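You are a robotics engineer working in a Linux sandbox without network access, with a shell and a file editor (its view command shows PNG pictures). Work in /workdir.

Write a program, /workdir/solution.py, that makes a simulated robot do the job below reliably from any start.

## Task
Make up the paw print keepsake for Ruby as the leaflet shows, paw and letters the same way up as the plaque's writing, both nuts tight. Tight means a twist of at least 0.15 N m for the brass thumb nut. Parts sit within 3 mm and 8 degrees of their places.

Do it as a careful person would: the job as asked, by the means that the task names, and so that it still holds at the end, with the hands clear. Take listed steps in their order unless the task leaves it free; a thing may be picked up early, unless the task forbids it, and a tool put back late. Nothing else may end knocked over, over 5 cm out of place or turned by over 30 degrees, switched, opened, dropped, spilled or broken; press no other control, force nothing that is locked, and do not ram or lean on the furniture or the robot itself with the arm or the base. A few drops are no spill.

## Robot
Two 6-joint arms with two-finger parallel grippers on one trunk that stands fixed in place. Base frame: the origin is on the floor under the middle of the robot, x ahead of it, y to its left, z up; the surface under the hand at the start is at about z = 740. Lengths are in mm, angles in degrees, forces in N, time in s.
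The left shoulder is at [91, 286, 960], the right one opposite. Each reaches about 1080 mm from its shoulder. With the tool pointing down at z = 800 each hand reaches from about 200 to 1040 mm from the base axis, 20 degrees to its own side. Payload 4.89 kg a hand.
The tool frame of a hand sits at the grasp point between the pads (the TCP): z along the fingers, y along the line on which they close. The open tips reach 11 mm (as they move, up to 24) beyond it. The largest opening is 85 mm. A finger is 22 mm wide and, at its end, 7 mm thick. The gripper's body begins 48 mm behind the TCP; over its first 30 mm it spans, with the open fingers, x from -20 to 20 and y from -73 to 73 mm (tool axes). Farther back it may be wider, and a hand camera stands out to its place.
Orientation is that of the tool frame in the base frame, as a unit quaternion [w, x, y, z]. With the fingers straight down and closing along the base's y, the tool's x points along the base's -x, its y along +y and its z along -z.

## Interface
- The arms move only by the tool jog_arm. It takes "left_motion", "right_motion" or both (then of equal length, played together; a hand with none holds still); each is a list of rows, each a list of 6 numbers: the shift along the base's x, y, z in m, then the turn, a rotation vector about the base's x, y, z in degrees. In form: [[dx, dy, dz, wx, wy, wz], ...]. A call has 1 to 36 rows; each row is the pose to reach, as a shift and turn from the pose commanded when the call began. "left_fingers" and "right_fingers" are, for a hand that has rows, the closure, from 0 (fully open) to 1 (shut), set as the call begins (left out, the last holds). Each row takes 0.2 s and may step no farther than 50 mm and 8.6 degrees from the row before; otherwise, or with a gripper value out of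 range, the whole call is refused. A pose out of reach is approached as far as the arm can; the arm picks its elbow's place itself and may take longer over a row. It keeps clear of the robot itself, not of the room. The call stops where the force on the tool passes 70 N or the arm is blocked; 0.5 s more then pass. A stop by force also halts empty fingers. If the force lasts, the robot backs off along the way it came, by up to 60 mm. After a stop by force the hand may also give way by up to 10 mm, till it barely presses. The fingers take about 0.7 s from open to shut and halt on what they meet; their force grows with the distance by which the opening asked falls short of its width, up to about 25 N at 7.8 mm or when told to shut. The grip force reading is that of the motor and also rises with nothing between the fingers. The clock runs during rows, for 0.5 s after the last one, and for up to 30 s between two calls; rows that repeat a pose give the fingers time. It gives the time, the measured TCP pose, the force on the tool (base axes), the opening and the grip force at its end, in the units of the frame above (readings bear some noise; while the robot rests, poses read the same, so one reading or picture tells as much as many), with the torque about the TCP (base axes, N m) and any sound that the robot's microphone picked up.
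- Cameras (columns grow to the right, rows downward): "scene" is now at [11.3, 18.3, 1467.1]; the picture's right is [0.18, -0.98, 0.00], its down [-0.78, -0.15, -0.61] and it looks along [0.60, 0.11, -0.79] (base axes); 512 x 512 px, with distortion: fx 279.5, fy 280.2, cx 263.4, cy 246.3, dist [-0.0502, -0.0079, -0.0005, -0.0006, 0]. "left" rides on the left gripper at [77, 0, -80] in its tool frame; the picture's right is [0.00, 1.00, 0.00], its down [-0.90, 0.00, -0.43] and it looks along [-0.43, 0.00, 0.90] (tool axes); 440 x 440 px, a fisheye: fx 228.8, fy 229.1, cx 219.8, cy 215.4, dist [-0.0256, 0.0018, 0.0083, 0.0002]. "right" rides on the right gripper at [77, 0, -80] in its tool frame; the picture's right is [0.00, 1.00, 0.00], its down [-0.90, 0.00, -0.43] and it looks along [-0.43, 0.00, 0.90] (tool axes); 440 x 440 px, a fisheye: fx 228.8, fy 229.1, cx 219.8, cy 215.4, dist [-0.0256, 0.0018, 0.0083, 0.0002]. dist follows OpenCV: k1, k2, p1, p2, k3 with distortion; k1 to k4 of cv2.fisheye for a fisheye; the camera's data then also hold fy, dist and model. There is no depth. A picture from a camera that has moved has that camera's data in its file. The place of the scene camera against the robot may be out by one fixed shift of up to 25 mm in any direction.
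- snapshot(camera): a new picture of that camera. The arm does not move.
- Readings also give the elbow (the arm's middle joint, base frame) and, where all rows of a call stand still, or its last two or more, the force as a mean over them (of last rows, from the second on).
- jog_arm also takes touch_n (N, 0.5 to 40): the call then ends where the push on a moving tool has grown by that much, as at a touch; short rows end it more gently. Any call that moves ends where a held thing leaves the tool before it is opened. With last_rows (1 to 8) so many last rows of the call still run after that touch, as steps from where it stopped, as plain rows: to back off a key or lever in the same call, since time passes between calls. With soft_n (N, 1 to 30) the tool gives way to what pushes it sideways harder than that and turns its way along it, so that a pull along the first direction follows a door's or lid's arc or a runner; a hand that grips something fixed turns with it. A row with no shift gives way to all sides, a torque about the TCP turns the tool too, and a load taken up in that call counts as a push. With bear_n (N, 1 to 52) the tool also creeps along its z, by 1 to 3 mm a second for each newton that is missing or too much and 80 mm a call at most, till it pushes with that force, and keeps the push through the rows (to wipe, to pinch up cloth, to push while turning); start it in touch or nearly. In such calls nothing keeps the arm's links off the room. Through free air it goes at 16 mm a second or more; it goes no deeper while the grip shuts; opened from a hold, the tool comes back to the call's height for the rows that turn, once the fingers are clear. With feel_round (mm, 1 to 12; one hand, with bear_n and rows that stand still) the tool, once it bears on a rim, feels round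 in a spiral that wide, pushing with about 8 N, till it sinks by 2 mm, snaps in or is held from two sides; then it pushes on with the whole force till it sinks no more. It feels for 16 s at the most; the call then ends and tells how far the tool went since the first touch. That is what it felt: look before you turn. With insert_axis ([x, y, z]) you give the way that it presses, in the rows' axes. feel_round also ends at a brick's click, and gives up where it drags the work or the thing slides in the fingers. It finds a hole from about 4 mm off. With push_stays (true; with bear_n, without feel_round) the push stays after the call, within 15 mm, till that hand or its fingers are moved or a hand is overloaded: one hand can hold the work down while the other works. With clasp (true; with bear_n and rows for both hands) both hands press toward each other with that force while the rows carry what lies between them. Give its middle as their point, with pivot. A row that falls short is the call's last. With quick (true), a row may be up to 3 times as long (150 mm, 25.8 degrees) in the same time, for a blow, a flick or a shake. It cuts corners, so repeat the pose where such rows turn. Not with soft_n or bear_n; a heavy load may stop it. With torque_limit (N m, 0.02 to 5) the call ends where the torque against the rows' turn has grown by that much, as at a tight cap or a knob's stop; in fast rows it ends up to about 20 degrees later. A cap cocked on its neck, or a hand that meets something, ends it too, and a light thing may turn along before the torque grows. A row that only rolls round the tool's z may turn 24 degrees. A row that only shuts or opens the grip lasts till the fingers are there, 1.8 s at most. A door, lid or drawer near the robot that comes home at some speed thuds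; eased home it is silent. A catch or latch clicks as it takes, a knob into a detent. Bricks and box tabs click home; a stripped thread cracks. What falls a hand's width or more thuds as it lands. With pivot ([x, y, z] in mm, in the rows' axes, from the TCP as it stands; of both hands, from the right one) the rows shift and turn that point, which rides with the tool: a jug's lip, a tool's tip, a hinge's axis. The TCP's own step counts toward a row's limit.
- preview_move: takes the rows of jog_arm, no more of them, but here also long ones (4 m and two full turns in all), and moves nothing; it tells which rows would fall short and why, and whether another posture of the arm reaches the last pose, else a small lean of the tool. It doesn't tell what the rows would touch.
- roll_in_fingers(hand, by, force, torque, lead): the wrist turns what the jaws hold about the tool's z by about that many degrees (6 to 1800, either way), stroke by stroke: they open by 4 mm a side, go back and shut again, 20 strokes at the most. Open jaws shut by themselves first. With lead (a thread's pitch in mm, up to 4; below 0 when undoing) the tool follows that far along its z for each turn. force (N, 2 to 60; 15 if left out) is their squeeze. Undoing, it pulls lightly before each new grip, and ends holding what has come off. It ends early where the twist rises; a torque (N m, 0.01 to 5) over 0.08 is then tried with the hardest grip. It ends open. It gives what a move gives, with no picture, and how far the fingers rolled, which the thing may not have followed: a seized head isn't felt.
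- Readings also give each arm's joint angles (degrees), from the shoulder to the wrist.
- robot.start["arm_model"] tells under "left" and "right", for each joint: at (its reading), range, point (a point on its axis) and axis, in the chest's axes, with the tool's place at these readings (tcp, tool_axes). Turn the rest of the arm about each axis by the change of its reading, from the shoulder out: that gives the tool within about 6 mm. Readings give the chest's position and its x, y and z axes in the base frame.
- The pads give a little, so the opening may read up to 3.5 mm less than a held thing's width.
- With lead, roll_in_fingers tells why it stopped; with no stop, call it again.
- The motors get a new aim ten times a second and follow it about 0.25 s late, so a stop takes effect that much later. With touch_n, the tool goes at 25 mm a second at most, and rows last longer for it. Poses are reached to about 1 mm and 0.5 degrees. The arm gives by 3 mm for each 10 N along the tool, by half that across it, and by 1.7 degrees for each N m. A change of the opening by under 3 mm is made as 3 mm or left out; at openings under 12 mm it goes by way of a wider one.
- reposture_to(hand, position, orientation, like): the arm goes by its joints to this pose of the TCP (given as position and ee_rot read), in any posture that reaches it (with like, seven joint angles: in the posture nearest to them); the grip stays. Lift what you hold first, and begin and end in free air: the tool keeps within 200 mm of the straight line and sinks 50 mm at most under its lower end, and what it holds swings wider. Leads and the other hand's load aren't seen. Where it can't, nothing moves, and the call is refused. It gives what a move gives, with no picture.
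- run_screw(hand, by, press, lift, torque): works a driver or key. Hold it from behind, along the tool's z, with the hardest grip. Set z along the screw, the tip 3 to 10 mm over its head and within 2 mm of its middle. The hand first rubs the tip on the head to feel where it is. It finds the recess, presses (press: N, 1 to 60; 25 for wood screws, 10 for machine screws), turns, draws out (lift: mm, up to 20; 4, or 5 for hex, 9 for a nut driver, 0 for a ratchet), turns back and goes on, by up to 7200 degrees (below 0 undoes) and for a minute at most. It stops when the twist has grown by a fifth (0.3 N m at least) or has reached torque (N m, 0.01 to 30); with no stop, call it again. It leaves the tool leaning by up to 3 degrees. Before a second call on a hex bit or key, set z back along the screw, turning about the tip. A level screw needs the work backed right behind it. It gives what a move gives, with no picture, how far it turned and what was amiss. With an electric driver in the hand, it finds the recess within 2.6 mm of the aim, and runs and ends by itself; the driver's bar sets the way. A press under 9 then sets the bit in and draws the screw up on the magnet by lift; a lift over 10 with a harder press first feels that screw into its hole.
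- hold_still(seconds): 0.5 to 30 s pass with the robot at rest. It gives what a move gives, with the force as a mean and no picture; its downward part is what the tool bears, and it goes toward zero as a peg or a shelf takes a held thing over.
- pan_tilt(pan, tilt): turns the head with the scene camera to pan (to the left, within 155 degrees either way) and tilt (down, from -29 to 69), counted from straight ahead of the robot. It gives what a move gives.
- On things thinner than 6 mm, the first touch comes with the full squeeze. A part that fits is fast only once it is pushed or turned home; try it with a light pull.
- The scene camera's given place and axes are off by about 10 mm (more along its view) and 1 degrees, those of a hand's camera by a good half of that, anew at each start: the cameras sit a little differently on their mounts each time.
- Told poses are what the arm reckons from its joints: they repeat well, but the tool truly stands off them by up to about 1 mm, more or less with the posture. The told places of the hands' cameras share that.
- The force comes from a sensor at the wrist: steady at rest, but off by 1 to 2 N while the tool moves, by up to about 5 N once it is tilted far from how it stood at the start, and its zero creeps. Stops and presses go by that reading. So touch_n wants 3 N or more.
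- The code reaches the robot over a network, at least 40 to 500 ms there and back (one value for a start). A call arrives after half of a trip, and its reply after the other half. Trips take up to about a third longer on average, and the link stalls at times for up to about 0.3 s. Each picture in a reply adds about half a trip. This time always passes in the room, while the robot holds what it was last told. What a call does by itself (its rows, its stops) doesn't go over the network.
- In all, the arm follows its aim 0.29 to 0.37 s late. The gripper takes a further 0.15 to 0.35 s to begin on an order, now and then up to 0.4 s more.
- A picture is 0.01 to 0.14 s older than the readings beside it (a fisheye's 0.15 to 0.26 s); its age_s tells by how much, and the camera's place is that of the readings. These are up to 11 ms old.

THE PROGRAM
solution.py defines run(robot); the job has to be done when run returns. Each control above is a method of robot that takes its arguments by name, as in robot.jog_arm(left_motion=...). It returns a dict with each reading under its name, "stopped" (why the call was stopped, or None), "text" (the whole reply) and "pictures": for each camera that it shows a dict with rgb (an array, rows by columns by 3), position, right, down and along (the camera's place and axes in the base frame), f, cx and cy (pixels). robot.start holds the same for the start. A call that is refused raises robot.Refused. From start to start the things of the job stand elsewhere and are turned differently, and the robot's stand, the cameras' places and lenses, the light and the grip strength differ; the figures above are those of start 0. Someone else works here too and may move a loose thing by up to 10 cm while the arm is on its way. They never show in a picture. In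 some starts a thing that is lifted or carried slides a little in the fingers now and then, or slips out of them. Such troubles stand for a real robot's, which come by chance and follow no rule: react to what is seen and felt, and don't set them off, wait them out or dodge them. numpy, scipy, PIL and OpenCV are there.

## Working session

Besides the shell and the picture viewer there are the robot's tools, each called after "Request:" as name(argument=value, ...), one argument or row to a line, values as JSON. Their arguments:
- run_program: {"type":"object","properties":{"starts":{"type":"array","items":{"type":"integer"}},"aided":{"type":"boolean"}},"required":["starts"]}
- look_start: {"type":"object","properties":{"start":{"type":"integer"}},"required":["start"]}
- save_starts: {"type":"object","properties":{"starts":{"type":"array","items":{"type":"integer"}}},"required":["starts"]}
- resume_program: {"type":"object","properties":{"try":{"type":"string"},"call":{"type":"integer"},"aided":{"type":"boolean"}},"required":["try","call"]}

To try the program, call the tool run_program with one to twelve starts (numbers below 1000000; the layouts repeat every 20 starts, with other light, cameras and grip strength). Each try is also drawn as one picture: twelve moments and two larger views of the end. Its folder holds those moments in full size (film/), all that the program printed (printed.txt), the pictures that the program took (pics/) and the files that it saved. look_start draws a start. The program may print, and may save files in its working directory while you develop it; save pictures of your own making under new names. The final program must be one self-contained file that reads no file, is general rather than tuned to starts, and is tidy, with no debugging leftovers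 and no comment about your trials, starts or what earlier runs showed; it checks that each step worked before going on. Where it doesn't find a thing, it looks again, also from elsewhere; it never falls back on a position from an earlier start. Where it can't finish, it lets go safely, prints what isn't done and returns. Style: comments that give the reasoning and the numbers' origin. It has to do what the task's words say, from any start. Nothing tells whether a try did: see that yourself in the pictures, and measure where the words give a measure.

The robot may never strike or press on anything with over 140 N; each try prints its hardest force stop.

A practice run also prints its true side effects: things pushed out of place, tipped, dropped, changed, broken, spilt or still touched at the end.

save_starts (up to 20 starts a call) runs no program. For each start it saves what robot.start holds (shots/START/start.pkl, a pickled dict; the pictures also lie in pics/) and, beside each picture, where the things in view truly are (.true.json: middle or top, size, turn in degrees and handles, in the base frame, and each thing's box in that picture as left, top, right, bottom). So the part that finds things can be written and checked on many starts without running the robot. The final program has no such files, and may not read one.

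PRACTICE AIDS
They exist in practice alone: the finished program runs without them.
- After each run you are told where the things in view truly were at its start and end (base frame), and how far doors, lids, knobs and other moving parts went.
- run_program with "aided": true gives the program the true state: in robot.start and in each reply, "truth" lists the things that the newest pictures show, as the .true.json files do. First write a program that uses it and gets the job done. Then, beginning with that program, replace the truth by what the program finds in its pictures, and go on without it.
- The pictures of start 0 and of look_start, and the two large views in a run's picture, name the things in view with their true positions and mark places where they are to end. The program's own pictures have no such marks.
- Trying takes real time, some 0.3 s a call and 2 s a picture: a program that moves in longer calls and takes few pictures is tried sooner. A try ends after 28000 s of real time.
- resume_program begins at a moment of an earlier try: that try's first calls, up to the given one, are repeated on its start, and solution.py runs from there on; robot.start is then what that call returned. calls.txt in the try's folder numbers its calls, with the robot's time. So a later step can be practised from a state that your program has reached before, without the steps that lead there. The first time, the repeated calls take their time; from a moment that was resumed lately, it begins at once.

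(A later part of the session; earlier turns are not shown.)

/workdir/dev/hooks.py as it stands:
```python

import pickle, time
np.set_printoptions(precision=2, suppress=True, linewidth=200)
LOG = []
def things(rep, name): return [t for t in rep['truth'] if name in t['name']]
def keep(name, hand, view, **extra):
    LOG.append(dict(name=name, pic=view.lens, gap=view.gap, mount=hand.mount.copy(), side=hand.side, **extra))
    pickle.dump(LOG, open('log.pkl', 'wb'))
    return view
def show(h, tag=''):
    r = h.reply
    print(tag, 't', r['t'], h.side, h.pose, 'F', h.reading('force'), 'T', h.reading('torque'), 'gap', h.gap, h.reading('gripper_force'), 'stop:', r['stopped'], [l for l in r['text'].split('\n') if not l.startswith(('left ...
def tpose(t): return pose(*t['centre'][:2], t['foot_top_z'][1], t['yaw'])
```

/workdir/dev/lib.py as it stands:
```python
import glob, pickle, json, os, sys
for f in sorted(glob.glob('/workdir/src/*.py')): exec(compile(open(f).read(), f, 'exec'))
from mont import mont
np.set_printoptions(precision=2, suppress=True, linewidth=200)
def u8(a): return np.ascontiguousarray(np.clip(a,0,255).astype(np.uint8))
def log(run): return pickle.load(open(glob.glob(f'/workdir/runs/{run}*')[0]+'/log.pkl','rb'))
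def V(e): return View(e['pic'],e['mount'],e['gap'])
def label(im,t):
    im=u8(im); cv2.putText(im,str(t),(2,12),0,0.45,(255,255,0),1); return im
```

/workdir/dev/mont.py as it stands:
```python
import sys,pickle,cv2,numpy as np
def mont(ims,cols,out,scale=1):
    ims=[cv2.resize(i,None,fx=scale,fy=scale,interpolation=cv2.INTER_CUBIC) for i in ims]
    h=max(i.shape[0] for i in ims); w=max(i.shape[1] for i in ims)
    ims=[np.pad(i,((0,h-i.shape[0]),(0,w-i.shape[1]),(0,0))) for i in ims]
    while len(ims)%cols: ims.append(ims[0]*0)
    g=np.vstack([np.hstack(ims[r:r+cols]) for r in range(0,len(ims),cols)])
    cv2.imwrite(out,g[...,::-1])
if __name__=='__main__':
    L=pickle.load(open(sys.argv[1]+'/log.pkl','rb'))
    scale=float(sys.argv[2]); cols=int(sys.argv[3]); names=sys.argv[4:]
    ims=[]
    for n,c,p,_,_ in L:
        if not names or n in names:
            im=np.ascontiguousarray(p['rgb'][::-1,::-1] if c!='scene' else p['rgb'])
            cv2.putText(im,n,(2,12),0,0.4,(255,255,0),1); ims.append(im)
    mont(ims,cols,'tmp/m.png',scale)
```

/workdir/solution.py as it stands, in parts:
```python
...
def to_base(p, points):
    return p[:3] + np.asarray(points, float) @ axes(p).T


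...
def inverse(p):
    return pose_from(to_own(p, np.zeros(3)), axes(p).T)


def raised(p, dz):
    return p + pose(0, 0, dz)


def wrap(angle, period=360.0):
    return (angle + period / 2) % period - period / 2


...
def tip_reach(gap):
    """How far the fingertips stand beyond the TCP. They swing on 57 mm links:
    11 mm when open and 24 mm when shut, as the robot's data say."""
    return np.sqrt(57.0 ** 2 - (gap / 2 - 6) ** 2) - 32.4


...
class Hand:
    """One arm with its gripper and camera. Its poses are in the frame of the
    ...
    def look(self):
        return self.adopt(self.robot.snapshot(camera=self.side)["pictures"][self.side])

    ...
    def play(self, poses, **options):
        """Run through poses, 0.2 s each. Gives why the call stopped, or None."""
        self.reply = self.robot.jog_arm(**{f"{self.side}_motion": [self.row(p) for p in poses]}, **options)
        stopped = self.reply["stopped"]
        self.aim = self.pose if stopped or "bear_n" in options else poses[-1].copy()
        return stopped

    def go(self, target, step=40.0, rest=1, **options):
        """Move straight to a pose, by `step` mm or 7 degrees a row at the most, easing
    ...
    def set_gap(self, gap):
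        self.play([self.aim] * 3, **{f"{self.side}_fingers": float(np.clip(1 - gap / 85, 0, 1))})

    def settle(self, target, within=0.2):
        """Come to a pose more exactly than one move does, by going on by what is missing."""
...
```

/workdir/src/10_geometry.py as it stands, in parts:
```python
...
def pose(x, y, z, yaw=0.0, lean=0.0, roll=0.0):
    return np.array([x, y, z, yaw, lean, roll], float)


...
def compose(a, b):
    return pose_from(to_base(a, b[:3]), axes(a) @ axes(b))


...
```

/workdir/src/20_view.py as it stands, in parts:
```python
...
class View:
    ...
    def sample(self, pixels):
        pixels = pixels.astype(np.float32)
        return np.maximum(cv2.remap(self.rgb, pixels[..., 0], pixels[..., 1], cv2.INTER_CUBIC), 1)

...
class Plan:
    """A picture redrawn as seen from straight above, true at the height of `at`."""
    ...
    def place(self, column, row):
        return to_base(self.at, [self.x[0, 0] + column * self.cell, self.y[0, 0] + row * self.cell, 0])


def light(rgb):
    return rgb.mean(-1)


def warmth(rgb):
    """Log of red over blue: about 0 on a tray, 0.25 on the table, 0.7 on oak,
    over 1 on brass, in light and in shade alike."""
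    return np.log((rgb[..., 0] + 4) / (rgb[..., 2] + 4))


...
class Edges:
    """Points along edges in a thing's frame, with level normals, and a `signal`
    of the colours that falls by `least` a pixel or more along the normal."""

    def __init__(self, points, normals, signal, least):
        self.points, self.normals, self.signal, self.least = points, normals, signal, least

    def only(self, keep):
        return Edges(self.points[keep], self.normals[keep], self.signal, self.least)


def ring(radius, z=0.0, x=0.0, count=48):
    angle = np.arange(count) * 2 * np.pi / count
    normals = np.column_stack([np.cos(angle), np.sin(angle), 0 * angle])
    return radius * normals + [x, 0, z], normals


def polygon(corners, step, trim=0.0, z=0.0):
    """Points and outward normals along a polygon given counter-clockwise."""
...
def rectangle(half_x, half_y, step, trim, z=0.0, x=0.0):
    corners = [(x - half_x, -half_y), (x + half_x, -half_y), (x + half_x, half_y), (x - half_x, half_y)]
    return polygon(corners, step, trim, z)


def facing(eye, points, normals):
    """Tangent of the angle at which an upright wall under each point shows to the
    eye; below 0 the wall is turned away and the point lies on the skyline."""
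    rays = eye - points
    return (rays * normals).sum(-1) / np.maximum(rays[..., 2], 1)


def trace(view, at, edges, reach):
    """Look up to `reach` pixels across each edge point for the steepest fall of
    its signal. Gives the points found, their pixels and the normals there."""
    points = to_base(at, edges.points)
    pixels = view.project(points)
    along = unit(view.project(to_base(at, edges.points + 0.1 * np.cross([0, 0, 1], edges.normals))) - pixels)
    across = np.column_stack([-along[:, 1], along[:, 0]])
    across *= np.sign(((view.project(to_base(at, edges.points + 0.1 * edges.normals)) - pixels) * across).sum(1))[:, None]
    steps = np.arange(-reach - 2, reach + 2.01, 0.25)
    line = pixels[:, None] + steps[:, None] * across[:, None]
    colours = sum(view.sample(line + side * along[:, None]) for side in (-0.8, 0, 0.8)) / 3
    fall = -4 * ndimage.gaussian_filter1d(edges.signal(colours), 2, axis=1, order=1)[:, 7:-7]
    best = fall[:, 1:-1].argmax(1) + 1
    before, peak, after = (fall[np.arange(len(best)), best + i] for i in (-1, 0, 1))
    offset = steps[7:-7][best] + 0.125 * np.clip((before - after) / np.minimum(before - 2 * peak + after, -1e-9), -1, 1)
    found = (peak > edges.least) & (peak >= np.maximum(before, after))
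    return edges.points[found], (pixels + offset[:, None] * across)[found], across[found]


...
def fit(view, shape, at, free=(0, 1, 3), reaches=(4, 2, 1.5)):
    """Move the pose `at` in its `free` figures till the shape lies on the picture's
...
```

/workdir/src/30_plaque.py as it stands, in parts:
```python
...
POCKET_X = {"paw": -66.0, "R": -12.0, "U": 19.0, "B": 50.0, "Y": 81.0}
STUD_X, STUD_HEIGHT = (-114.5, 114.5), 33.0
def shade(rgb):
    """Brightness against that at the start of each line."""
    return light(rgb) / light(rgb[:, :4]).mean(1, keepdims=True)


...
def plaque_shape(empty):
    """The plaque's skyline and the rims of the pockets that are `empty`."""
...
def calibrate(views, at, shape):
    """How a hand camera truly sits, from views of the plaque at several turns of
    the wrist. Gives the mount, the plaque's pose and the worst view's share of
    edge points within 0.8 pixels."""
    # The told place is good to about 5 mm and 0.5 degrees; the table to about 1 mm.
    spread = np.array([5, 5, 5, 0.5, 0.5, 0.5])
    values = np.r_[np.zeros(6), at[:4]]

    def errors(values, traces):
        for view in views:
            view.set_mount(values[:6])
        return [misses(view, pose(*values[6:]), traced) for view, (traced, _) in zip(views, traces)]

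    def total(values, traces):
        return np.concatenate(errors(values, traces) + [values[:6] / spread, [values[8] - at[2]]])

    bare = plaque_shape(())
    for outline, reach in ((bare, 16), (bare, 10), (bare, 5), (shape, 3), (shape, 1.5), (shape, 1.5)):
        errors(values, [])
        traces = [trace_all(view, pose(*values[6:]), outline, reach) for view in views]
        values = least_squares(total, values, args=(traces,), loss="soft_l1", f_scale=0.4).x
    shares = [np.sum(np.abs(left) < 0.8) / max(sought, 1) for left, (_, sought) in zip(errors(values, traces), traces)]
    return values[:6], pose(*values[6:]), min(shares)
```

View /workdir/tmp/m.png

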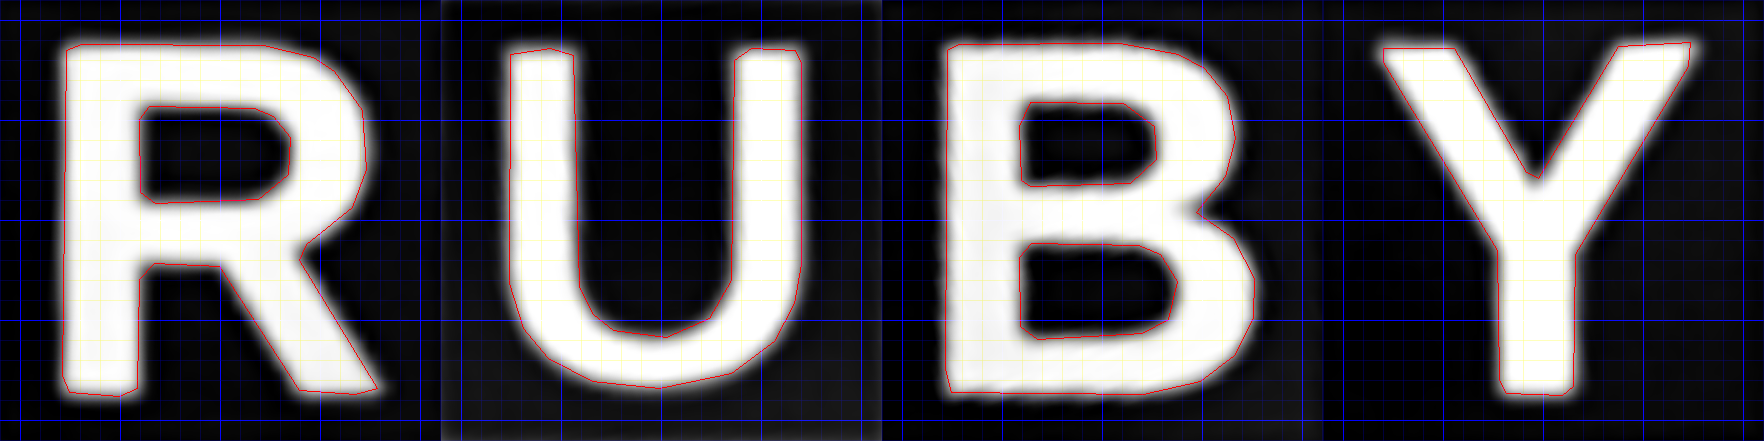

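```bash
cd /workdir; cat > src/40_parts.py <<'EOF'

# ---------------------------------------------------------------------------
# The parts. Sizes and prints are in mm, measured like the plaque's.
# ---------------------------------------------------------------------------

TRAY_FLOOR = 4.0  # above the table


def tint(rgb):
    """Logs of red over green and of green over blue."""
    return np.log((rgb[..., :2] + 4) / (rgb[..., 1:] + 4))


def blobs(plan, mask, least, most):
    """Middles of the patches of `mask` with an area (mm^2) in that range."""
    mask = cv2.morphologyEx((mask & plan.seen).astype(np.uint8), cv2.MORPH_OPEN, np.ones((3, 3)))
    _, _, stats, middles = cv2.connectedComponentsWithStats(mask)
    return [plan.place(*m) for s, m in zip(stats[1:], middles[1:]) if least < s[4] * plan.cell ** 2 < most]


def drawn(outlines, half, cell):
    """A print as a picture: 1 on the ink. Outlines within others are holes."""
    size = 2 * round(half / cell) + 1
    canvas = np.zeros((size * 5, size * 5), np.uint8)
    cv2.fillPoly(canvas, [np.round(np.array(o) * 5 / cell + size * 2.5 - 0.5).astype(np.int32) for o in outlines], 255)
    return cv2.GaussianBlur(cv2.resize(canvas, (size, size), interpolation=cv2.INTER_AREA) / np.float32(255), (0, 0), 1)


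def match_print(view, place, pattern, cell, slack):
    """Shift (by up to `slack` mm) and turn a print's picture till it fits best round
    `place`. Gives the pose and the correlation."""
    half = len(pattern) // 2 * cell + slack
    plan = Plan(view, pose(*place), (1.42 * half,) * 2, cell)
    grey, size = light(plan.rgb), 2 * round(half / cell) + 1
    best = (-1.0, None)
    for yaw in range(0, 360, 6):
        turn = cv2.getRotationMatrix2D((len(grey) // 2,) * 2, yaw, 1)
        turn[:, 2] -= len(grey) // 2 - size // 2
        scores = cv2.matchTemplate(cv2.warpAffine(grey, turn, (size, size)), pattern, cv2.TM_CCOEFF_NORMED)
        _, score, _, spot = cv2.minMaxLoc(scores)
        if score > best[0]:
            best = (score, compose(pose(*place, yaw), pose(*(np.array(spot) - len(scores) // 2) * cell, 0)))
    return best[1], best[0]


def skyline(eye, points, normals, height, signal, least):
    """An upright body's edge against what lies behind it: its top where the wall
    is turned away from the eye, its foot where the wall shows."""
    shows = facing(eye, points, normals) > 0
    return Edges(points - np.outer(shows, [0, 0, height]), normals, signal, least)


class Block:
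    """A letter block. Its print gives both its place and which way is up."""

    width, height, length, symmetry = 24.0, 19.0, 24.0, 360.0
    # Limits of tint() on its paint, with room for a camera's colour cast.
    PAINT = {"R": ((0.65, -0.3), (2.5, 0.5)), "U": ((0.05, 0.75), (0.42, 3.0)),
             "B": ((-1.6, 0.25), (-0.3, 1.3)), "Y": ((-1.3, -1.2), (-0.15, -0.25))}
    # Outer edges run counter-clockwise, holes clockwise.
    LETTERS = {
        "R": [[(-7.8, -8.7), (-4.1, -8.7), (-4.1, -2.2), (0, -2.2), (4, -8.7), (8.1, -8.7), (3.8, -1.7),
               (6.5, 0.5), (7.3, 3), (7, 5.7), (5, 8), (2, 8.8), (-7.8, 8.8)],
              [(-4.1, 0.9), (-4.1, 5.7), (1.8, 5.7), (3.5, 4.4), (3.5, 2.3), (1.8, 1)]],
        "U": [[(-7.6, 8.6), (-7.6, -3), (-6.4, -6.2), (-3.6, -8), (-0.3, -8.4), (3.1, -7.9), (5.8, -6), (7, -3),
               (7, 8.6), (3.7, 8.6), (3.6, -2.8), (2.3, -5), (-0.3, -5.8), (-2.9, -5.1), (-4.2, -2.8), (-4.3, 8.6)]],
        "B": [[(-7.8, -8.7), (2.2, -8.7), (5.4, -7.8), (7.5, -5.3), (7.5, -2.4), (6.3, -0.6), (4.4, 0.4),
               (6.2, 2.1), (6.6, 4.9), (5.2, 7.6), (1.6, 8.8), (-7.8, 8.8)],
              [(-4.1, 1.7), (-4.1, 5.9), (1.1, 5.9), (2.7, 4.7), (2.7, 3), (1.1, 1.8)],
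              [(-4.1, -5.8), (-4.1, -1.1), (1.9, -1.2), (3.7, -2.6), (3.6, -4.5), (1.9, -5.7)]],
        "Y": [[(-2.2, -8.7), (1.6, -8.7), (1.6, -1.6), (7.8, 8.7), (3.8, 8.7), (-0.3, 1.7), (-4.4, 8.7),
               (-8.4, 8.7), (-2.2, -1.6)]]}

    def __init__(self, letter):
        self.key, self.name = letter, f"letter {letter}"
        ink = -1 if letter == "U" else 1  # the U is dark, the others are white
        self.pattern = ink * drawn(self.LETTERS[letter], 10.5, 0.5)
        points, normals = (np.concatenate(c) for c in zip(*(polygon(o, 1.2, 0.6) for o in self.LETTERS[letter])))
        self.print = Edges(points, normals, lambda rgb: ink * light(rgb) / light(rgb).mean(1, keepdims=True), 0.08)

    def shape(self, eye):
        return [self.print]

    def spots(self, plan):
        low, high = self.PAINT[self.key]
        colour = tint(cv2.GaussianBlur(plan.rgb, (0, 0), 0.8))
        return blobs(plan, np.all((colour > low) & (colour < high), -1), 60, 2000)

    def recognise(self, view, place):
        at, score = match_print(view, place, self.pattern, 0.5, 16)
        return at if score > 0.7 else None


class Paw:
    """The paw cast: a cream disc with five brown pads, the toes toward its +y."""

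    key, name = "paw", "paw cast"
    width, height, length, symmetry = 56.0, 17.0, 56.0, 360.0
    # Middle and half sizes of each pad; they are ovals with squarish shoulders.
    PADS = [(0, -7.8, 10.1, 8.4), (-14.25, 3.35, 3.9, 5), (14.25, 3.35, 3.9, 5), (-5.35, 12.1, 4, 5.3), (5.35, 12.1, 4, 5.3)]

    def __init__(self):
        oval = ring(1, count=20)[0][:, :2]
        oval /= (np.abs(oval) ** 2.4).sum(1, keepdims=True) ** (1 / 2.4)
        pads = [oval * (a, b) + (x, y) for x, y, a, b in self.PADS]
        self.pattern = -drawn(pads, 20, 0.8)
        self.pads = [np.concatenate(c) for c in zip(*(polygon(o[::-1], 3) for o in pads))]

    def shape(self, eye):
        rim, outward = ring(27.8, count=90)
        points, normals = self.pads
        # The pads are sunk, so only the near side of each has a clean edge.
        return [Edges(rim, outward, shade, 0.04).only(np.abs(facing(eye, rim, outward) - 0.03) > 0.12),
                Edges(points, normals, shade, 0.08).only(facing(eye, points, normals) < 0.05)]

    def spots(self, plan):
        colour = tint(cv2.GaussianBlur(plan.rgb, (0, 0), 0.8))
        return blobs(plan, (colour[..., 0] > 0.3) & (colour[..., 1] > 0.1) & (colour[..., 1] < 0.65), 80, 450)

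    def recognise(self, view, place):
        at, score = match_print(view, place, self.pattern, 0.8, 13)
        return at if score > 0.7 else None


class Spacer:
    """A metal sleeve. Its top mirrors the room, from white to dark grey, but is
    always even and brighter than the bore."""

    key, name = "spacer", "spacer"
    width, height, length, symmetry = 16.0, 16.0, 16.0, 0.0

    def shape(self, eye):
        bore, outward = ring(3.3, count=24)
        return [Edges(bore, -outward, shade, 0.06),
                Edges(*ring(8.05, count=40), lambda rgb: -np.abs(shade(rgb) - 1), 0.03)]

    def spots(self, plan):
        grey = np.log(light(plan.rgb) + 8)
        reach = round(8 / plan.cell)
        radius = np.hypot(*np.mgrid[-reach:reach + 1, -reach:reach + 1]) * plan.cell

        def mean(image, mask):
            return cv2.filter2D(image, -1, (mask / mask.sum()).astype(np.float32))

        face = (radius > 4.4) & (radius < 6.9)
        level = mean(grey, face)
        uneven = np.sqrt(np.maximum(mean(grey ** 2, face) - level ** 2, 0))
        score = (level - mean(grey, radius < 2.3)) / (uneven + 0.05)
        score *= plan.seen & (np.abs(mean(warmth(plan.rgb), face)) < 0.4)
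        peaks = (score > 2.5) & (score == ndimage.maximum_filter(score, reach))
        return [plan.place(column, row) for row, column in np.argwhere(peaks)]

    def recognise(self, view, place):
        return pose(*place)


def brassiness(rgb):
    """Lack of blue. Brass has next to none, even in its dark reflections."""
    return np.clip(warmth(rgb), 0, 1.2)


class Nut:
    """A brass cap nut: twelve flats, 26 mm across, under a low dome. Its `height`
    and its frame's origin are those of the rim where the flats end."""

    key, name = "nut", "thumb nut"
    width, height, length, symmetry = 26.0, 10.5, 26.0, 0.0

    def shape(self, eye):
        return [skyline(eye, *ring(13.5, count=60), self.height, brassiness, 0.06)]

    def spots(self, plan):
        colour = tint(cv2.GaussianBlur(plan.rgb, (0, 0), 0.8))
        brass = ndimage.binary_fill_holes((colour[..., 1] > 0.7) & (colour[..., 0] > 0.1) & (colour[..., 0] < 0.6))
        return blobs(plan, brass, 250, 1200)

    def recognise(self, view, place):
        return fit(view, self.shape, pose(*place), (0, 1), (12, 6))[0]


def greenness(rgb):
    return (rgb[..., 1] - rgb[..., 0]) / light(rgb).mean(1, keepdims=True)


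class Pane:
    """The acrylic pane. It shows only by turning what is behind it greener."""

    key, name = "pane", "pane"
    width, height, length, symmetry = 58.0, 8.0, 256.0, 180.0

    def shape(self, eye):
        return [skyline(eye, *rectangle(128, 29, 2.5, 5), self.height, greenness, 0.012)]

EOF
cat > dev/t9.py <<'EOF'
from lib import *
import time
L=log('005')
P={'paw':Paw(),'red':Block('R'),'yellow':Block('U'),'green':Block('B'),'blue':Block('Y'),'spacer':Spacer(),'nut':Nut()}
for name,part in P.items():
    for e in [e for e in L if e['name']==name]:
        v=V(e); t=time.time(); z=744.3+part.height
        plan=Plan(v,pose(*v.hand[:2],z),(200,200),1.0); S=part.spots(plan); out=[]
        for s in S:
            at=part.recognise(v,s)
            if at is not None:
                a,q=fit(v,part.shape,at,(0,1,3) if part.symmetry else (0,1)); b,q2=fit(v,part.shape,a,(0,1,2,3) if part.symmetry else (0,1,2)); out.append(f'{a[:4]} {q:.2f} z={b[2]:.1f}')
        print(name,len(S),out,'%.2fs'%(time.time()-t))
for e in [e for e in L if e['name']=='pane']:
    v=V(e); a,q=fit(v,Pane().shape,e['at']); print(a,q,fit(v,Pane().shape,a,(0,1,2,3,4)))
EOF
python3 dev/t9.py
```

```text
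paw 2 ['[904.87 419.72 761.3  -89.18] 0.94 z=760.2'] 0.17s
paw 2 ['[904.62 419.67 761.3  -89.68] 0.95 z=760.1'] 0.15s
paw 2 ['[904.61 420.15 761.3  -90.38] 0.76 z=759.2'] 0.15s
paw 2 ['[905.2  419.76 761.3  -89.91] 0.96 z=760.5'] 0.14s
red 1 ['[789.74 320.2  763.3  -81.75] 1.00 z=765.6'] 0.07s
red 1 ['[790.24 319.82 763.3  -81.71] 1.00 z=765.7'] 0.10s
red 1 ['[789.62 319.26 763.3  -81.77] 1.00 z=764.2'] 0.08s
red 1 ['[789.02 319.71 763.3  -81.38] 1.00 z=765.2'] 0.08s
yellow 1 ['[794.64 442.51 763.3  -95.72] 1.00 z=763.7'] 0.08s
yellow 1 ['[795.12 442.18 763.3  -95.72] 1.00 z=764.2'] 0.07s
yellow 1 ['[794.63 441.44 763.3  -95.78] 1.00 z=764.5'] 0.08s
yellow 1 ['[794.16 441.75 763.3  -95.83] 1.00 z=764.1'] 0.07s
green 1 ['[ 899.51  322.48  763.3  -100.12] 1.00 z=764.5'] 0.08s
green 1 ['[899.87 321.87 763.3  -99.66] 0.98 z=764.9'] 0.08s
green 2 ['[899.62 321.38 763.3  -99.77] 1.00 z=764.4', '[899.62 321.38 763.3  -99.77] 1.00 z=764.4'] 0.12s
green 1 ['[899.06 321.63 763.3  -99.7 ] 1.00 z=764.2'] 0.08s
blue 1 ['[819.53 380.46 763.3  -84.96] 1.00 z=764.3'] 0.08s
blue 1 ['[820.34 379.99 763.3  -84.58] 1.00 z=765.9'] 0.07s
blue 2 ['[819.65 379.42 763.3  -84.61] 1.00 z=763.6', '[819.65 379.42 763.3  -84.61] 1.00 z=763.6'] 0.11s
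blue 1 ['[819.22 379.69 763.3  -84.76] 1.00 z=764.6'] 0.07s
spacer 3 ['[ 799.89 -210.07  760.3     0.  ] 1.00 z=760.0', '[ 863.22 -173.24  760.3     0.  ] 0.28 z=751.3', '[ 797.83 -150.73  760.3     0.  ] 1.00 z=760.0'] 0.14s
spacer 3 ['[ 799.94 -209.58  760.3     0.  ] 1.00 z=759.5', '[ 860.29 -170.66  760.3     0.  ] 0.48 z=774.6', '[ 797.78 -150.23  760.3     0.  ] 1.00 z=760.1'] 0.14s
spacer 3 ['[ 800.67 -209.46  760.3     0.  ] 1.00 z=759.6', '[ 863.9  -168.08  760.3     0.  ] 0.30 z=772.5', '[ 798.55 -150.31  760.3     0.  ] 1.00 z=760.5'] 0.13s
spacer 3 ['[ 800.95 -209.92  760.3     0.  ] 1.00 z=759.9', '[ 866.42 -167.76  760.3     0.  ] 0.23 z=768.3', '[ 798.66 -150.68  760.3     0.  ] 0.97 z=759.5'] 0.13s
nut 2 ['[ 806.01 -336.89  754.8     0.  ] 0.42 z=746.9', '[ 802.75 -272.52  754.8     0.  ] 0.52 z=746.6'] 0.10s
nut 2 ['[ 806.44 -339.4   754.8     0.  ] 0.43 z=744.6', '[ 802.33 -274.99  754.8     0.  ] 0.57 z=750.7'] 0.10s
nut 2 ['[ 804.79 -339.53  754.8     0.  ] 0.35 z=744.9', '[ 802.67 -274.96  754.8     0.  ] 0.58 z=739.8'] 0.12s
nut 2 ['[ 805.64 -339.84  754.8     0.  ] 0.40 z=743.4', '[ 803.95 -276.54  754.8     0.  ] 0.65 z=751.5'] 0.11s
[ 908.82 -240.63  762.    -87.82    0.      0.  ] 0.38461538461538464 (array([ 909.08, -242.08,  759.54,  -87.91,   -0.42,    0.  ]), 0.6025641025641025)
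[ 908.43 -238.02  762.    -87.91    0.      0.  ] 0.6111111111111112 (array([ 908.51, -236.29,  761.43,  -88.15,    0.44,    0.  ]), 0.6589861751152074)
[ 908.76 -242.06  762.    -87.84    0.      0.  ] 0.452991452991453 (array([ 908.82, -241.17,  759.7 ,  -87.94,    0.02,    0.  ]), 0.6367521367521367)
[ 909.67 -242.57  762.    -87.86    0.      0.  ] 0.5228426395939086 (array([ 908.68, -240.48,  759.99,  -87.54,    0.58,    0.  ]), 0.6582914572864321)
```

```bash
cd /workdir; cat > dev/t10.py <<'EOF'
from lib import *
L=log('005'); ims=[]
def g(a,lo,hi): return cv2.cvtColor(u8((a-lo)/(hi-lo)*255),cv2.COLOR_GRAY2RGB)
for e in [e for e in L if e['name']=='pane'][:3]:
    p=Plan(V(e),pose(908.8,-240.8,762,-87.9),(145,42),.4); c=p.rgb[::-1]
    ims+=[u8(c*1.4),g((c[...,1]-c[...,0]),-8,16)]
mont(ims,2,'tmp/a.png'); ims=[]
for e in [e for e in L if e['name']=='nut'][:2]:
    p=Plan(V(e),pose(803,-275.6,754.5,-88),(20,20),.17); c=p.rgb[::-1]
    ims+=[u8(c),g(c[...,0]-c[...,2],0,120),g(warmth(c),0,2)]
mont(ims,6,'tmp/b.png')
mont([cv2.imread('tmp/a.png')[...,::-1][:420],cv2.imread('tmp/b.png')[...,::-1]],1,'tmp/m.png')
EOF
python3 dev/t10.py
```

```text
(no output)
```

View /workdir/tmp/m.png

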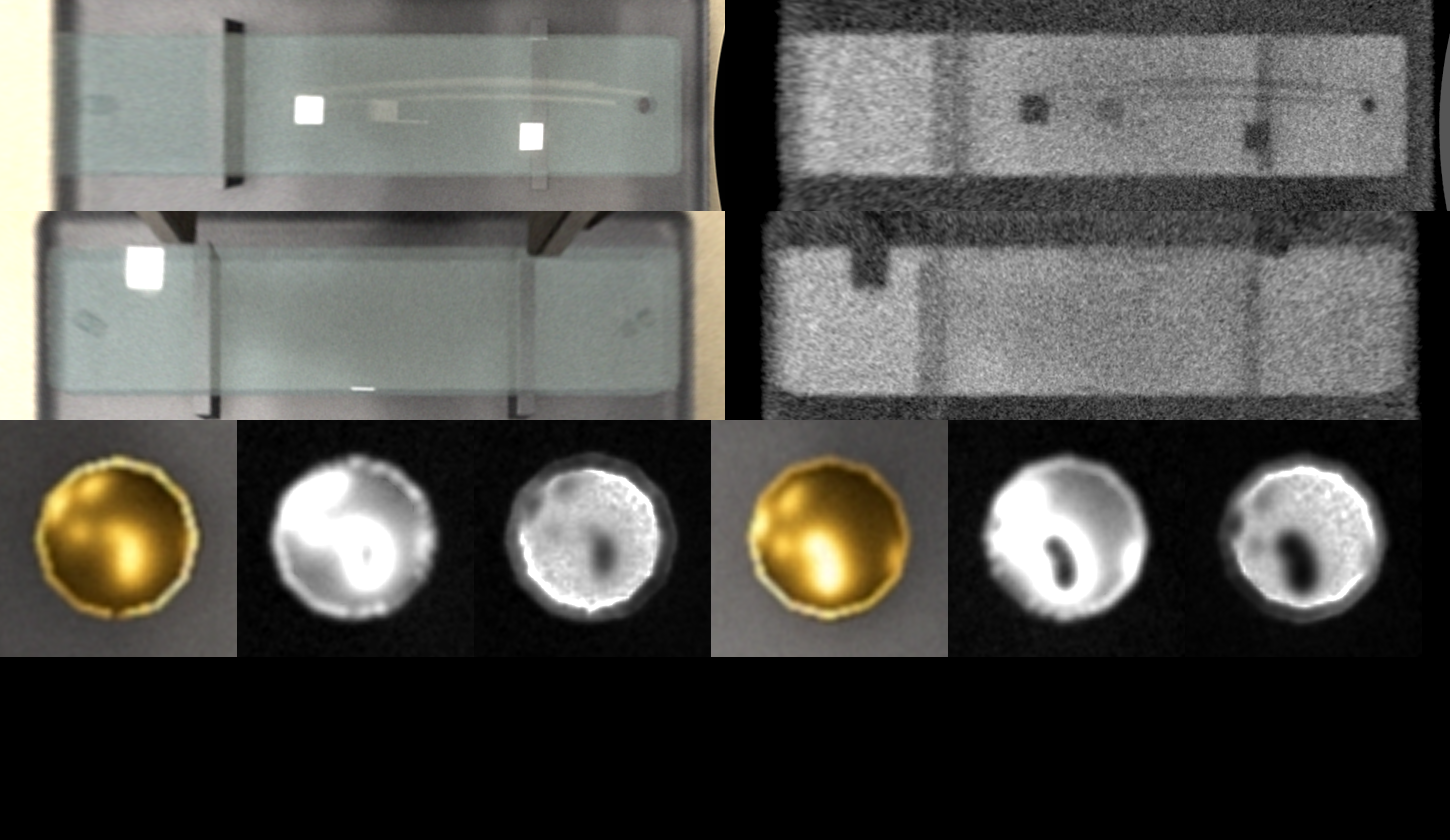

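```bash
cd /workdir; python3 - <<'EOF'
import re
s=open('src/20_view.py').read()
s=s.replace('''    of the colours that falls by `least` a pixel or more along the normal."""

    def __init__(self, points, normals, signal, least):
        self.points, self.normals, self.signal, self.least = points, normals, signal, least

    def only(self, keep):
        return Edges(self.points[keep], self.normals[keep], self.signal, self.least)
''','''    of the colours that falls by `least` a pixel or more along the normal. Colours
    are averaged over `smear` pixels to either side along the edge, against grain."""

    def __init__(self, points, normals, signal, least, smear=1):
        self.points, self.normals, self.signal, self.least, self.smear = points, normals, signal, least, smear

    def only(self, keep):
        return Edges(self.points[keep], self.normals[keep], self.signal, self.least, self.smear)
''')
s=s.replace('''    colours = sum(view.sample(line + side * along[:, None]) for side in (-0.8, 0, 0.8)) / 3
''','''    colours = np.mean([view.sample(line + 0.8 * i * along[:, None]) for i in range(-edges.smear, edges.smear + 1)], 0)
''')
open('src/20_view.py','w').write(s)
s=open('src/40_parts.py').read()
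s=s.replace("def skyline(eye, points, normals, height, signal, least):","def skyline(eye, points, normals, height, *how):").replace("normals, signal, least)\n\n\nclass Block","normals, *how)\n\n\nclass Block")
s=s.replace('''    return np.clip(warmth(rgb), 0, 1.2)''','''    return np.minimum((0.8 * rgb[..., 1] - rgb[..., 2]) / light(rgb).mean(1, keepdims=True), 0.3)''')
s=s.replace("rectangle(128, 29, 2.5, 5), self.height, greenness, 0.012)","rectangle(128, 29, 3, 8), self.height, greenness, 0.012, 7)")
open('src/40_parts.py','w').write(s)
s=open('src/30_plaque.py').read()
s=s.replace("spread = np.array([5, 5, 5, 0.5, 0.5, 0.5])","spread = np.array([10, 10, 20, 1, 1, 1])")
open('src/30_plaque.py','w').write(s)
EOF
python3 dev/t9.py | tail -8
cat > dev/e5.py <<'EOF'
def calib(h, at):
    views=[]
    c=at[:2]
    for dx,yaw,lean in ((-20,-90,0),(-20,0,0),(-40,0,20),(-20,90,0)):
        h.go(pose(c[0]+dx,c[1],860,yaw,lean),rest=2); views.append(keep('cal',h,h.look()))
    h.mount,at,q=calibrate(views,at,plaque_shape(POCKET_X)); print('cal',h.mount,at,q)
    return at
def pick(h,part,p,yaw,clear,floor=744.,offset=0):
    p=p.copy(); p[2]=floor+part.height
    if not part.symmetry: p[3]=yaw
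    free=(0,1,3) if part.symmetry else (0,1)
    h.go(pose(*h.aim[:2],840,*h.aim[3:])); 
    h.go(pose(*to_base(pose(*p[:3],yaw),[-offset,0,50]),yaw),rest=2); h.set_gap(min(85,part.width+20))
    v=keep('pre_'+part.key,h,h.look(),at=p); p,q=fit(v,part.shape,p,free,(8,4,2,1.5)); print('pre',p,q)
    g=p.copy(); g[3]=p[3]+180*round((yaw-p[3])/180); g[:3]=to_base(g,[-offset,0,-part.height+clear+tip_reach(part.width)])
    h.go(raised(g,12),step=20); h.settle(g,.3); h.set_gap(0); show(h,'grip')
    v=keep('grip_'+part.key,h,h.look(),at=p); a,q=fit(v,part.shape,p,free); print('gripped',a,q,'rel',compose(inverse(v.hand),a),'pre rel',compose(inverse(v.hand),p))
    held=compose(inverse(v.hand),a)
    h.go(pose(*h.aim[:2],840,h.aim[3]),step=25)
    v=keep('up_'+part.key,h,h.look(),at=compose(h.pose,held)); a,q=fit(v,part.shape,compose(v.hand,held),free); print('lifted',q,compose(inverse(v.hand),a))
    return held
def put(h,part,held,at,local,entry,depth,empty):
    free=(0,1,3) if part.symmetry else (0,1)
    def goal(at,held,dz):
        t=compose(at,pose(local,0,entry+part.height+dz))
        if not part.symmetry: t[3]=h.aim[3]
        if part.symmetry==180: t[3]=t[3]+180*round((h.aim[3]+held[3]-t[3])/180)
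        return compose(t,inverse(held))
    g=goal(at,held,6); h.go(pose(*g[:2],845,g[3])); h.go(g,step=20,rest=2)
    v=keep('hover_'+part.key,h,h.look(),at=compose(h.pose,held),plaque=at,empty=list(empty))
    at,q=fit(v,plaque_shape(empty),at); print('plaque',at,q,fit(v,plaque_shape(empty),at,(0,1,2,3))[0])
    a,q=fit(v,part.shape,compose(v.hand,held),free); print('hover',q,compose(inverse(v.hand),a))
    if part.key not in('nut','pane'): held=compose(inverse(v.hand),a)
    g=goal(at,held,1.5); h.settle(g); print('settled err',h.pose-g)
    v=keep('low_'+part.key,h,h.look(),at=compose(h.pose,held),plaque=at,empty=list(empty)); print('cam err',v.hand-g)
    s=goal(at,held,-depth)
    h.go(raised(h.aim,-depth-3.5),step=2,touch_n=4); show(h,'down'); print('   short by',(h.pose-s)[:3])
    if h.pose[2]-s[2]>2:
        keep('blocked_'+part.key,h,h.look(),at=compose(h.pose,held),plaque=at,empty=list(empty))
        h.play([h.aim]*2,bear_n=8,feel_round=3); show(h,'feel'); print('   short by',(h.pose-s)[:3])
    return at
def release(h,part):
    h.set_gap(min(85,part.width+14)); h.go(raised(h.aim,45),step=20); keep('after_'+part.key,h,h.look())
def run(robot):
    L,R=Hand(robot,'left'),Hand(robot,'right')
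    t=things(robot.start,'oak')[0]; at=tpose(t); at[2]=760
    at=calib(L,at)
    L.go(pose(*L.aim[:2],860,0))
    yaw=at[3] if abs(wrap(at[3]))<100 else wrap(at[3]+180)
    grip=compose(at,pose(19,30.3,0)); grip[3]=yaw
    L.go(raised(grip,70)); L.set_gap(45); L.go(raised(grip,30)); 
    L.go(raised(grip,19.5),step=3,touch_n=4); L.set_gap(0)
    rel=compose(inverse(at),L.aim)
    for goal in (pose(590,at[1],at[2],at[3]),pose(590,60,at[2],-90)):
        L.go(compose(goal,rel),step=20)
    L.set_gap(45); L.go(raised(L.aim,70)); L.set_gap(85)
    at=calib(L,goal); empty=list(POCKET_X)
    for name,part in (('paw',Paw()),('red',Block('R')),('yellow',Block('U')),('green',Block('B')),('blue',Block('Y'))):
        print('==',name)
        held=pick(L,part,tpose(things(robot.start,name)[0]),-90,8,at[2]-16)
        at=put(L,part,held,at,POCKET_X[part.key],0,6,empty); release(L,part); empty.remove(part.key)
        print(things(L.reply,name))
    L.go(pose(*L.aim[:2],900,0));L.go(pose(650,450,900,0))
    views=[]
    for dx,yaw,lean in ((-20,-90,0),(-20,0,0),(-40,0,20),(-20,90,0)):
        R.go(pose(at[0]+dx,at[1],860,yaw,lean),rest=2); views.append(keep('cal',R,R.look()))
    R.mount,at,q=calibrate(views,pose(*at[:2],760,at[3]),plaque_shape(())); print('cal',R.mount,at,q)
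    for t,x in zip(things(robot.start,'spacer'),STUD_X):
        print('== spacer'); part=Spacer()
        held=pick(R,part,tpose(t),90,4,at[2]-16)
        at=put(R,part,held,at,x,STUD_HEIGHT,STUD_HEIGHT,()); release(R,part)
    print('== pane'); part=Pane()
    held=pick(R,part,tpose(things(robot.start,'pane')[0]),90,-1,at[2]-6,30)
    at=put(R,part,held,at,0,STUD_HEIGHT,17,()); release(R,part); print(things(R.reply,'pane'))
    print('== nut'); part=Nut()
    held=pick(R,part,tpose(things(robot.start,'nut')[0]),90,2,at[2]-16)
    at=put(R,part,held,at,STUD_X[0],STUD_HEIGHT,1,())
EOF
cat src/*.py dev/hooks.py dev/e5.py > solution.py
```

```text
nut 2 ['[ 805.02 -337.24  754.8     0.  ] 0.75 z=751.9', '[ 802.68 -275.28  754.8     0.  ] 0.62 z=757.7'] 0.09s
nut 2 ['[ 806.1  -338.78  754.8     0.  ] 0.43 z=748.4', '[ 803.23 -275.62  754.8     0.  ] 0.80 z=755.2'] 0.09s
nut 2 ['[ 805.72 -337.22  754.8     0.  ] 0.55 z=748.9', '[ 803.44 -275.51  754.8     0.  ] 0.87 z=754.7'] 0.09s
nut 2 ['[ 805.24 -339.05  754.8     0.  ] 0.47 z=748.1', '[ 803.51 -276.16  754.8     0.  ] 0.63 z=751.6'] 0.10s
[ 908.79 -240.48  762.    -87.5     0.      0.  ] 0.43617021276595747 (array([ 909.09, -241.5 ,  759.62,  -87.96,   -0.23,    0.  ]), 0.7393617021276596)
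[ 908.4  -237.98  762.    -87.93    0.      0.  ] 0.6705202312138728 (array([ 908.93, -235.16,  760.31,  -88.03,    0.34,    0.  ]), 0.7514450867052023)
[ 908.36 -242.2   762.    -87.99    0.      0.  ] 0.4627659574468085 (array([ 908.87, -241.3 ,  759.63,  -87.93,   -0.07,    0.  ]), 0.7872340425531915)
[ 909.43 -242.56  762.    -87.62    0.      0.  ] 0.53125 (array([ 908.52, -240.3 ,  759.59,  -87.59,    0.52,    0.  ]), 0.8260869565217391)
```

Request:
run_program(
  starts=[1],
  aided=true,
)

```text
start 1: the program ran to its end; ended at 433 s after 281 calls; force stops 0; side effects: keepsake nut0 is still touched; picture: runs/006_start1/film.png
truly, at the start (base frame, mm): oak plaque middle [826.0, 102.0, 767.0], turned -87.0 degrees; paw cast middle [905.0, 420.0, 752.0], turned -90.0 degrees; red letter block middle [790.0, 320.0, 753.0], turned -82.0 degrees; yellow letter block middle [795.0, 442.0, 753.0], turned -96.0 degrees; green letter block middle [900.0, 322.0, 753.0], turned -100.0 degrees; blue letter block middle [820.0, 380.0, 753.0], turned -85.0 degrees; acrylic pane middle [909.0, -241.0, 758.0], turned -88.0 degrees; spacer sleeve middle [799.0, -151.0, 752.0], turned -88.0 degrees; spacer sleeve middle [801.0, -211.0, 752.0], turned -88.0 degrees; brass thumb nut middle [804.0, -276.0, 751.0], turned -88.0 degrees; brass thumb nut middle [806.0, -337.0, 751.0], turned -88.0 degrees; keepsake parts tray middle [847.0, -244.0, 747.0], turned -88.0 degrees; keepsake parts tray middle [850.0, 380.0, 746.0], turned -90.0 degrees
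truly, at the end (base frame, mm): oak plaque middle [591.0, 62.0, 767.0], turned -91.0 degrees; paw cast middle [593.0, 128.0, 761.0], turned -87.0 degrees; red letter block middle [592.0, 73.0, 762.0], turned -91.0 degrees; yellow letter block middle [591.0, 42.0, 762.0], turned -91.0 degrees; green letter block middle [590.0, 12.0, 762.0], turned -91.0 degrees; blue letter block middle [590.0, -19.0, 762.0], turned -92.0 degrees; acrylic pane middle [591.0, 61.0, 780.0], turned -91.0 degrees; spacer sleeve middle [594.0, 176.0, 768.0], turned -88.0 degrees; spacer sleeve middle [589.0, -53.0, 768.0], turned -87.0 degrees; brass thumb nut middle [593.0, 176.0, 797.0], turned -87.0 degrees; keepsake parts tray middle [850.0, 380.0, 746.0], turned -90.0 degrees; teal t-shirt middle [684.0, 696.0, 786.0], its own corners (two of the hem, then the upper outer ends) [[641.0, 597.0, 742.0], [660.0, 630.0, 741.0], [724.0, 599.0, 770.0], [710.0, 600.0, 744.0]], the middle of its top edge [706.0, 755.0, 819.0], 13% lying open
t by [ 0.11  0.34 21.2 ]
feel t 365.8 right [588.15 -50.86 786.54  89.84  -0.08  -0.24] F [0.0, 0.4, 2.2] T [-0.03, -0.03, 0.01] gap 16.0 22.1 stop: stopped in row 2 (right hand): it sank and bears again, or is held from two sides; the commanded pose is now the measured one ['the right tool went since the first touch: [-0.3, 0.3, -22.1]']
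   short by [-0.41  0.71 -0.72]
== pane
pre [ 908.42 -241.07  761.02  -87.43    0.      0.  ] 0.7659574468085106
grip t 387.3 right [ 909.83 -270.69  771.21   92.43   -0.16    0.33] F [0.0, 0.7, 0.7] T [-0.14, -0.02, 0.01] gap 58.0 22.0 stop: None []
gripped [ 908.42 -241.15  761.02  -87.48    0.      0.  ] 0.5675675675675675 rel [ 29.51   0.08 -10.54 179.91  -0.08   0.23] pre rel [ 29.59   0.07 -10.54 179.97  -0.08   0.23]
lifted 0.7545454545454545 [ 29.52   0.2  -10.54 179.91  -0.08   0.23]
plaque [590.93  62.39 759.02 -90.95   0.     0.  ] 0.9262295081967213 [590.92  62.37 758.94 -90.94   0.     0.  ]
hover 0.9009009009009009 [  29.48    0.51  -10.54 -179.92   -0.08    0.23]
settled err [-0.25 -0.2  -0.3  -0.11 -0.09  0.09]
cam err [-0.47 -0.37 -0.37 -0.07  0.02  0.06]
down t 405.6 right [590.24  32.32 793.63  89.03  -0.16   0.32] F [-0.6, 0.8, 1.6] T [-0.27, -0.04, -0.02] gap 58.0 21.6 stop: stopped in row 14 (right hand): the force on the tool changed by as much as was asked; the commanded pose now lies on the row's line, as far along as the tool got []
   short by [-0.37 -0.57  0.03]
[{'name': 'acrylic pane', 'centre': [591.0, 62.0, 780.0], 'size': [256.0, 58.0, 8.0], 'yaw': -91.0, 'tilt': 0, 'foot_top_z': [776.0, 784.0]}]
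== nut
pre [ 803.14 -273.74  753.52   90.      0.      0.  ] 0.8833333333333333
grip t 421.2 right [ 803.16 -273.62  769.77   90.      0.16    0.  ] F [-0.4, 0.5, 0.9] T [-0.09, -0.05, 0.03] gap 26.9 21.9 stop: None []
gripped [ 802.93 -273.3   753.52   90.      0.      0.  ] 0.7037037037037037 rel [  0.15   0.18 -16.04  -0.09  -0.27  -0.04] pre rel [ -0.29  -0.03 -16.04  -0.09  -0.27  -0.04]
lifted 0.5818181818181818 [  0.62   0.43 -16.05  -0.09  -0.27  -0.04]
plaque [591.18  62.81 759.02 -90.94   0.     0.  ] 0.9120879120879121 [591.17  62.83 758.96 -90.94   0.     0.  ]
hover 0.6140350877192983 [ -0.14   0.46 -16.04  -0.09  -0.27  -0.04]
settled err [-0.14  0.    0.19 -0.19 -0.11 -0.04]
cam err [ 0.15  0.38 -0.02 -0.08 -0.02  0.01]
down t 432.6 right [593.5  177.65 815.34  90.     0.16   0.16] F [-0.8, 0.0, -1.5] T [-0.1, -0.02, 0.01] gap 26.9 22.0 stop: None []
   short by [ 0.25  0.58 -2.22]
```

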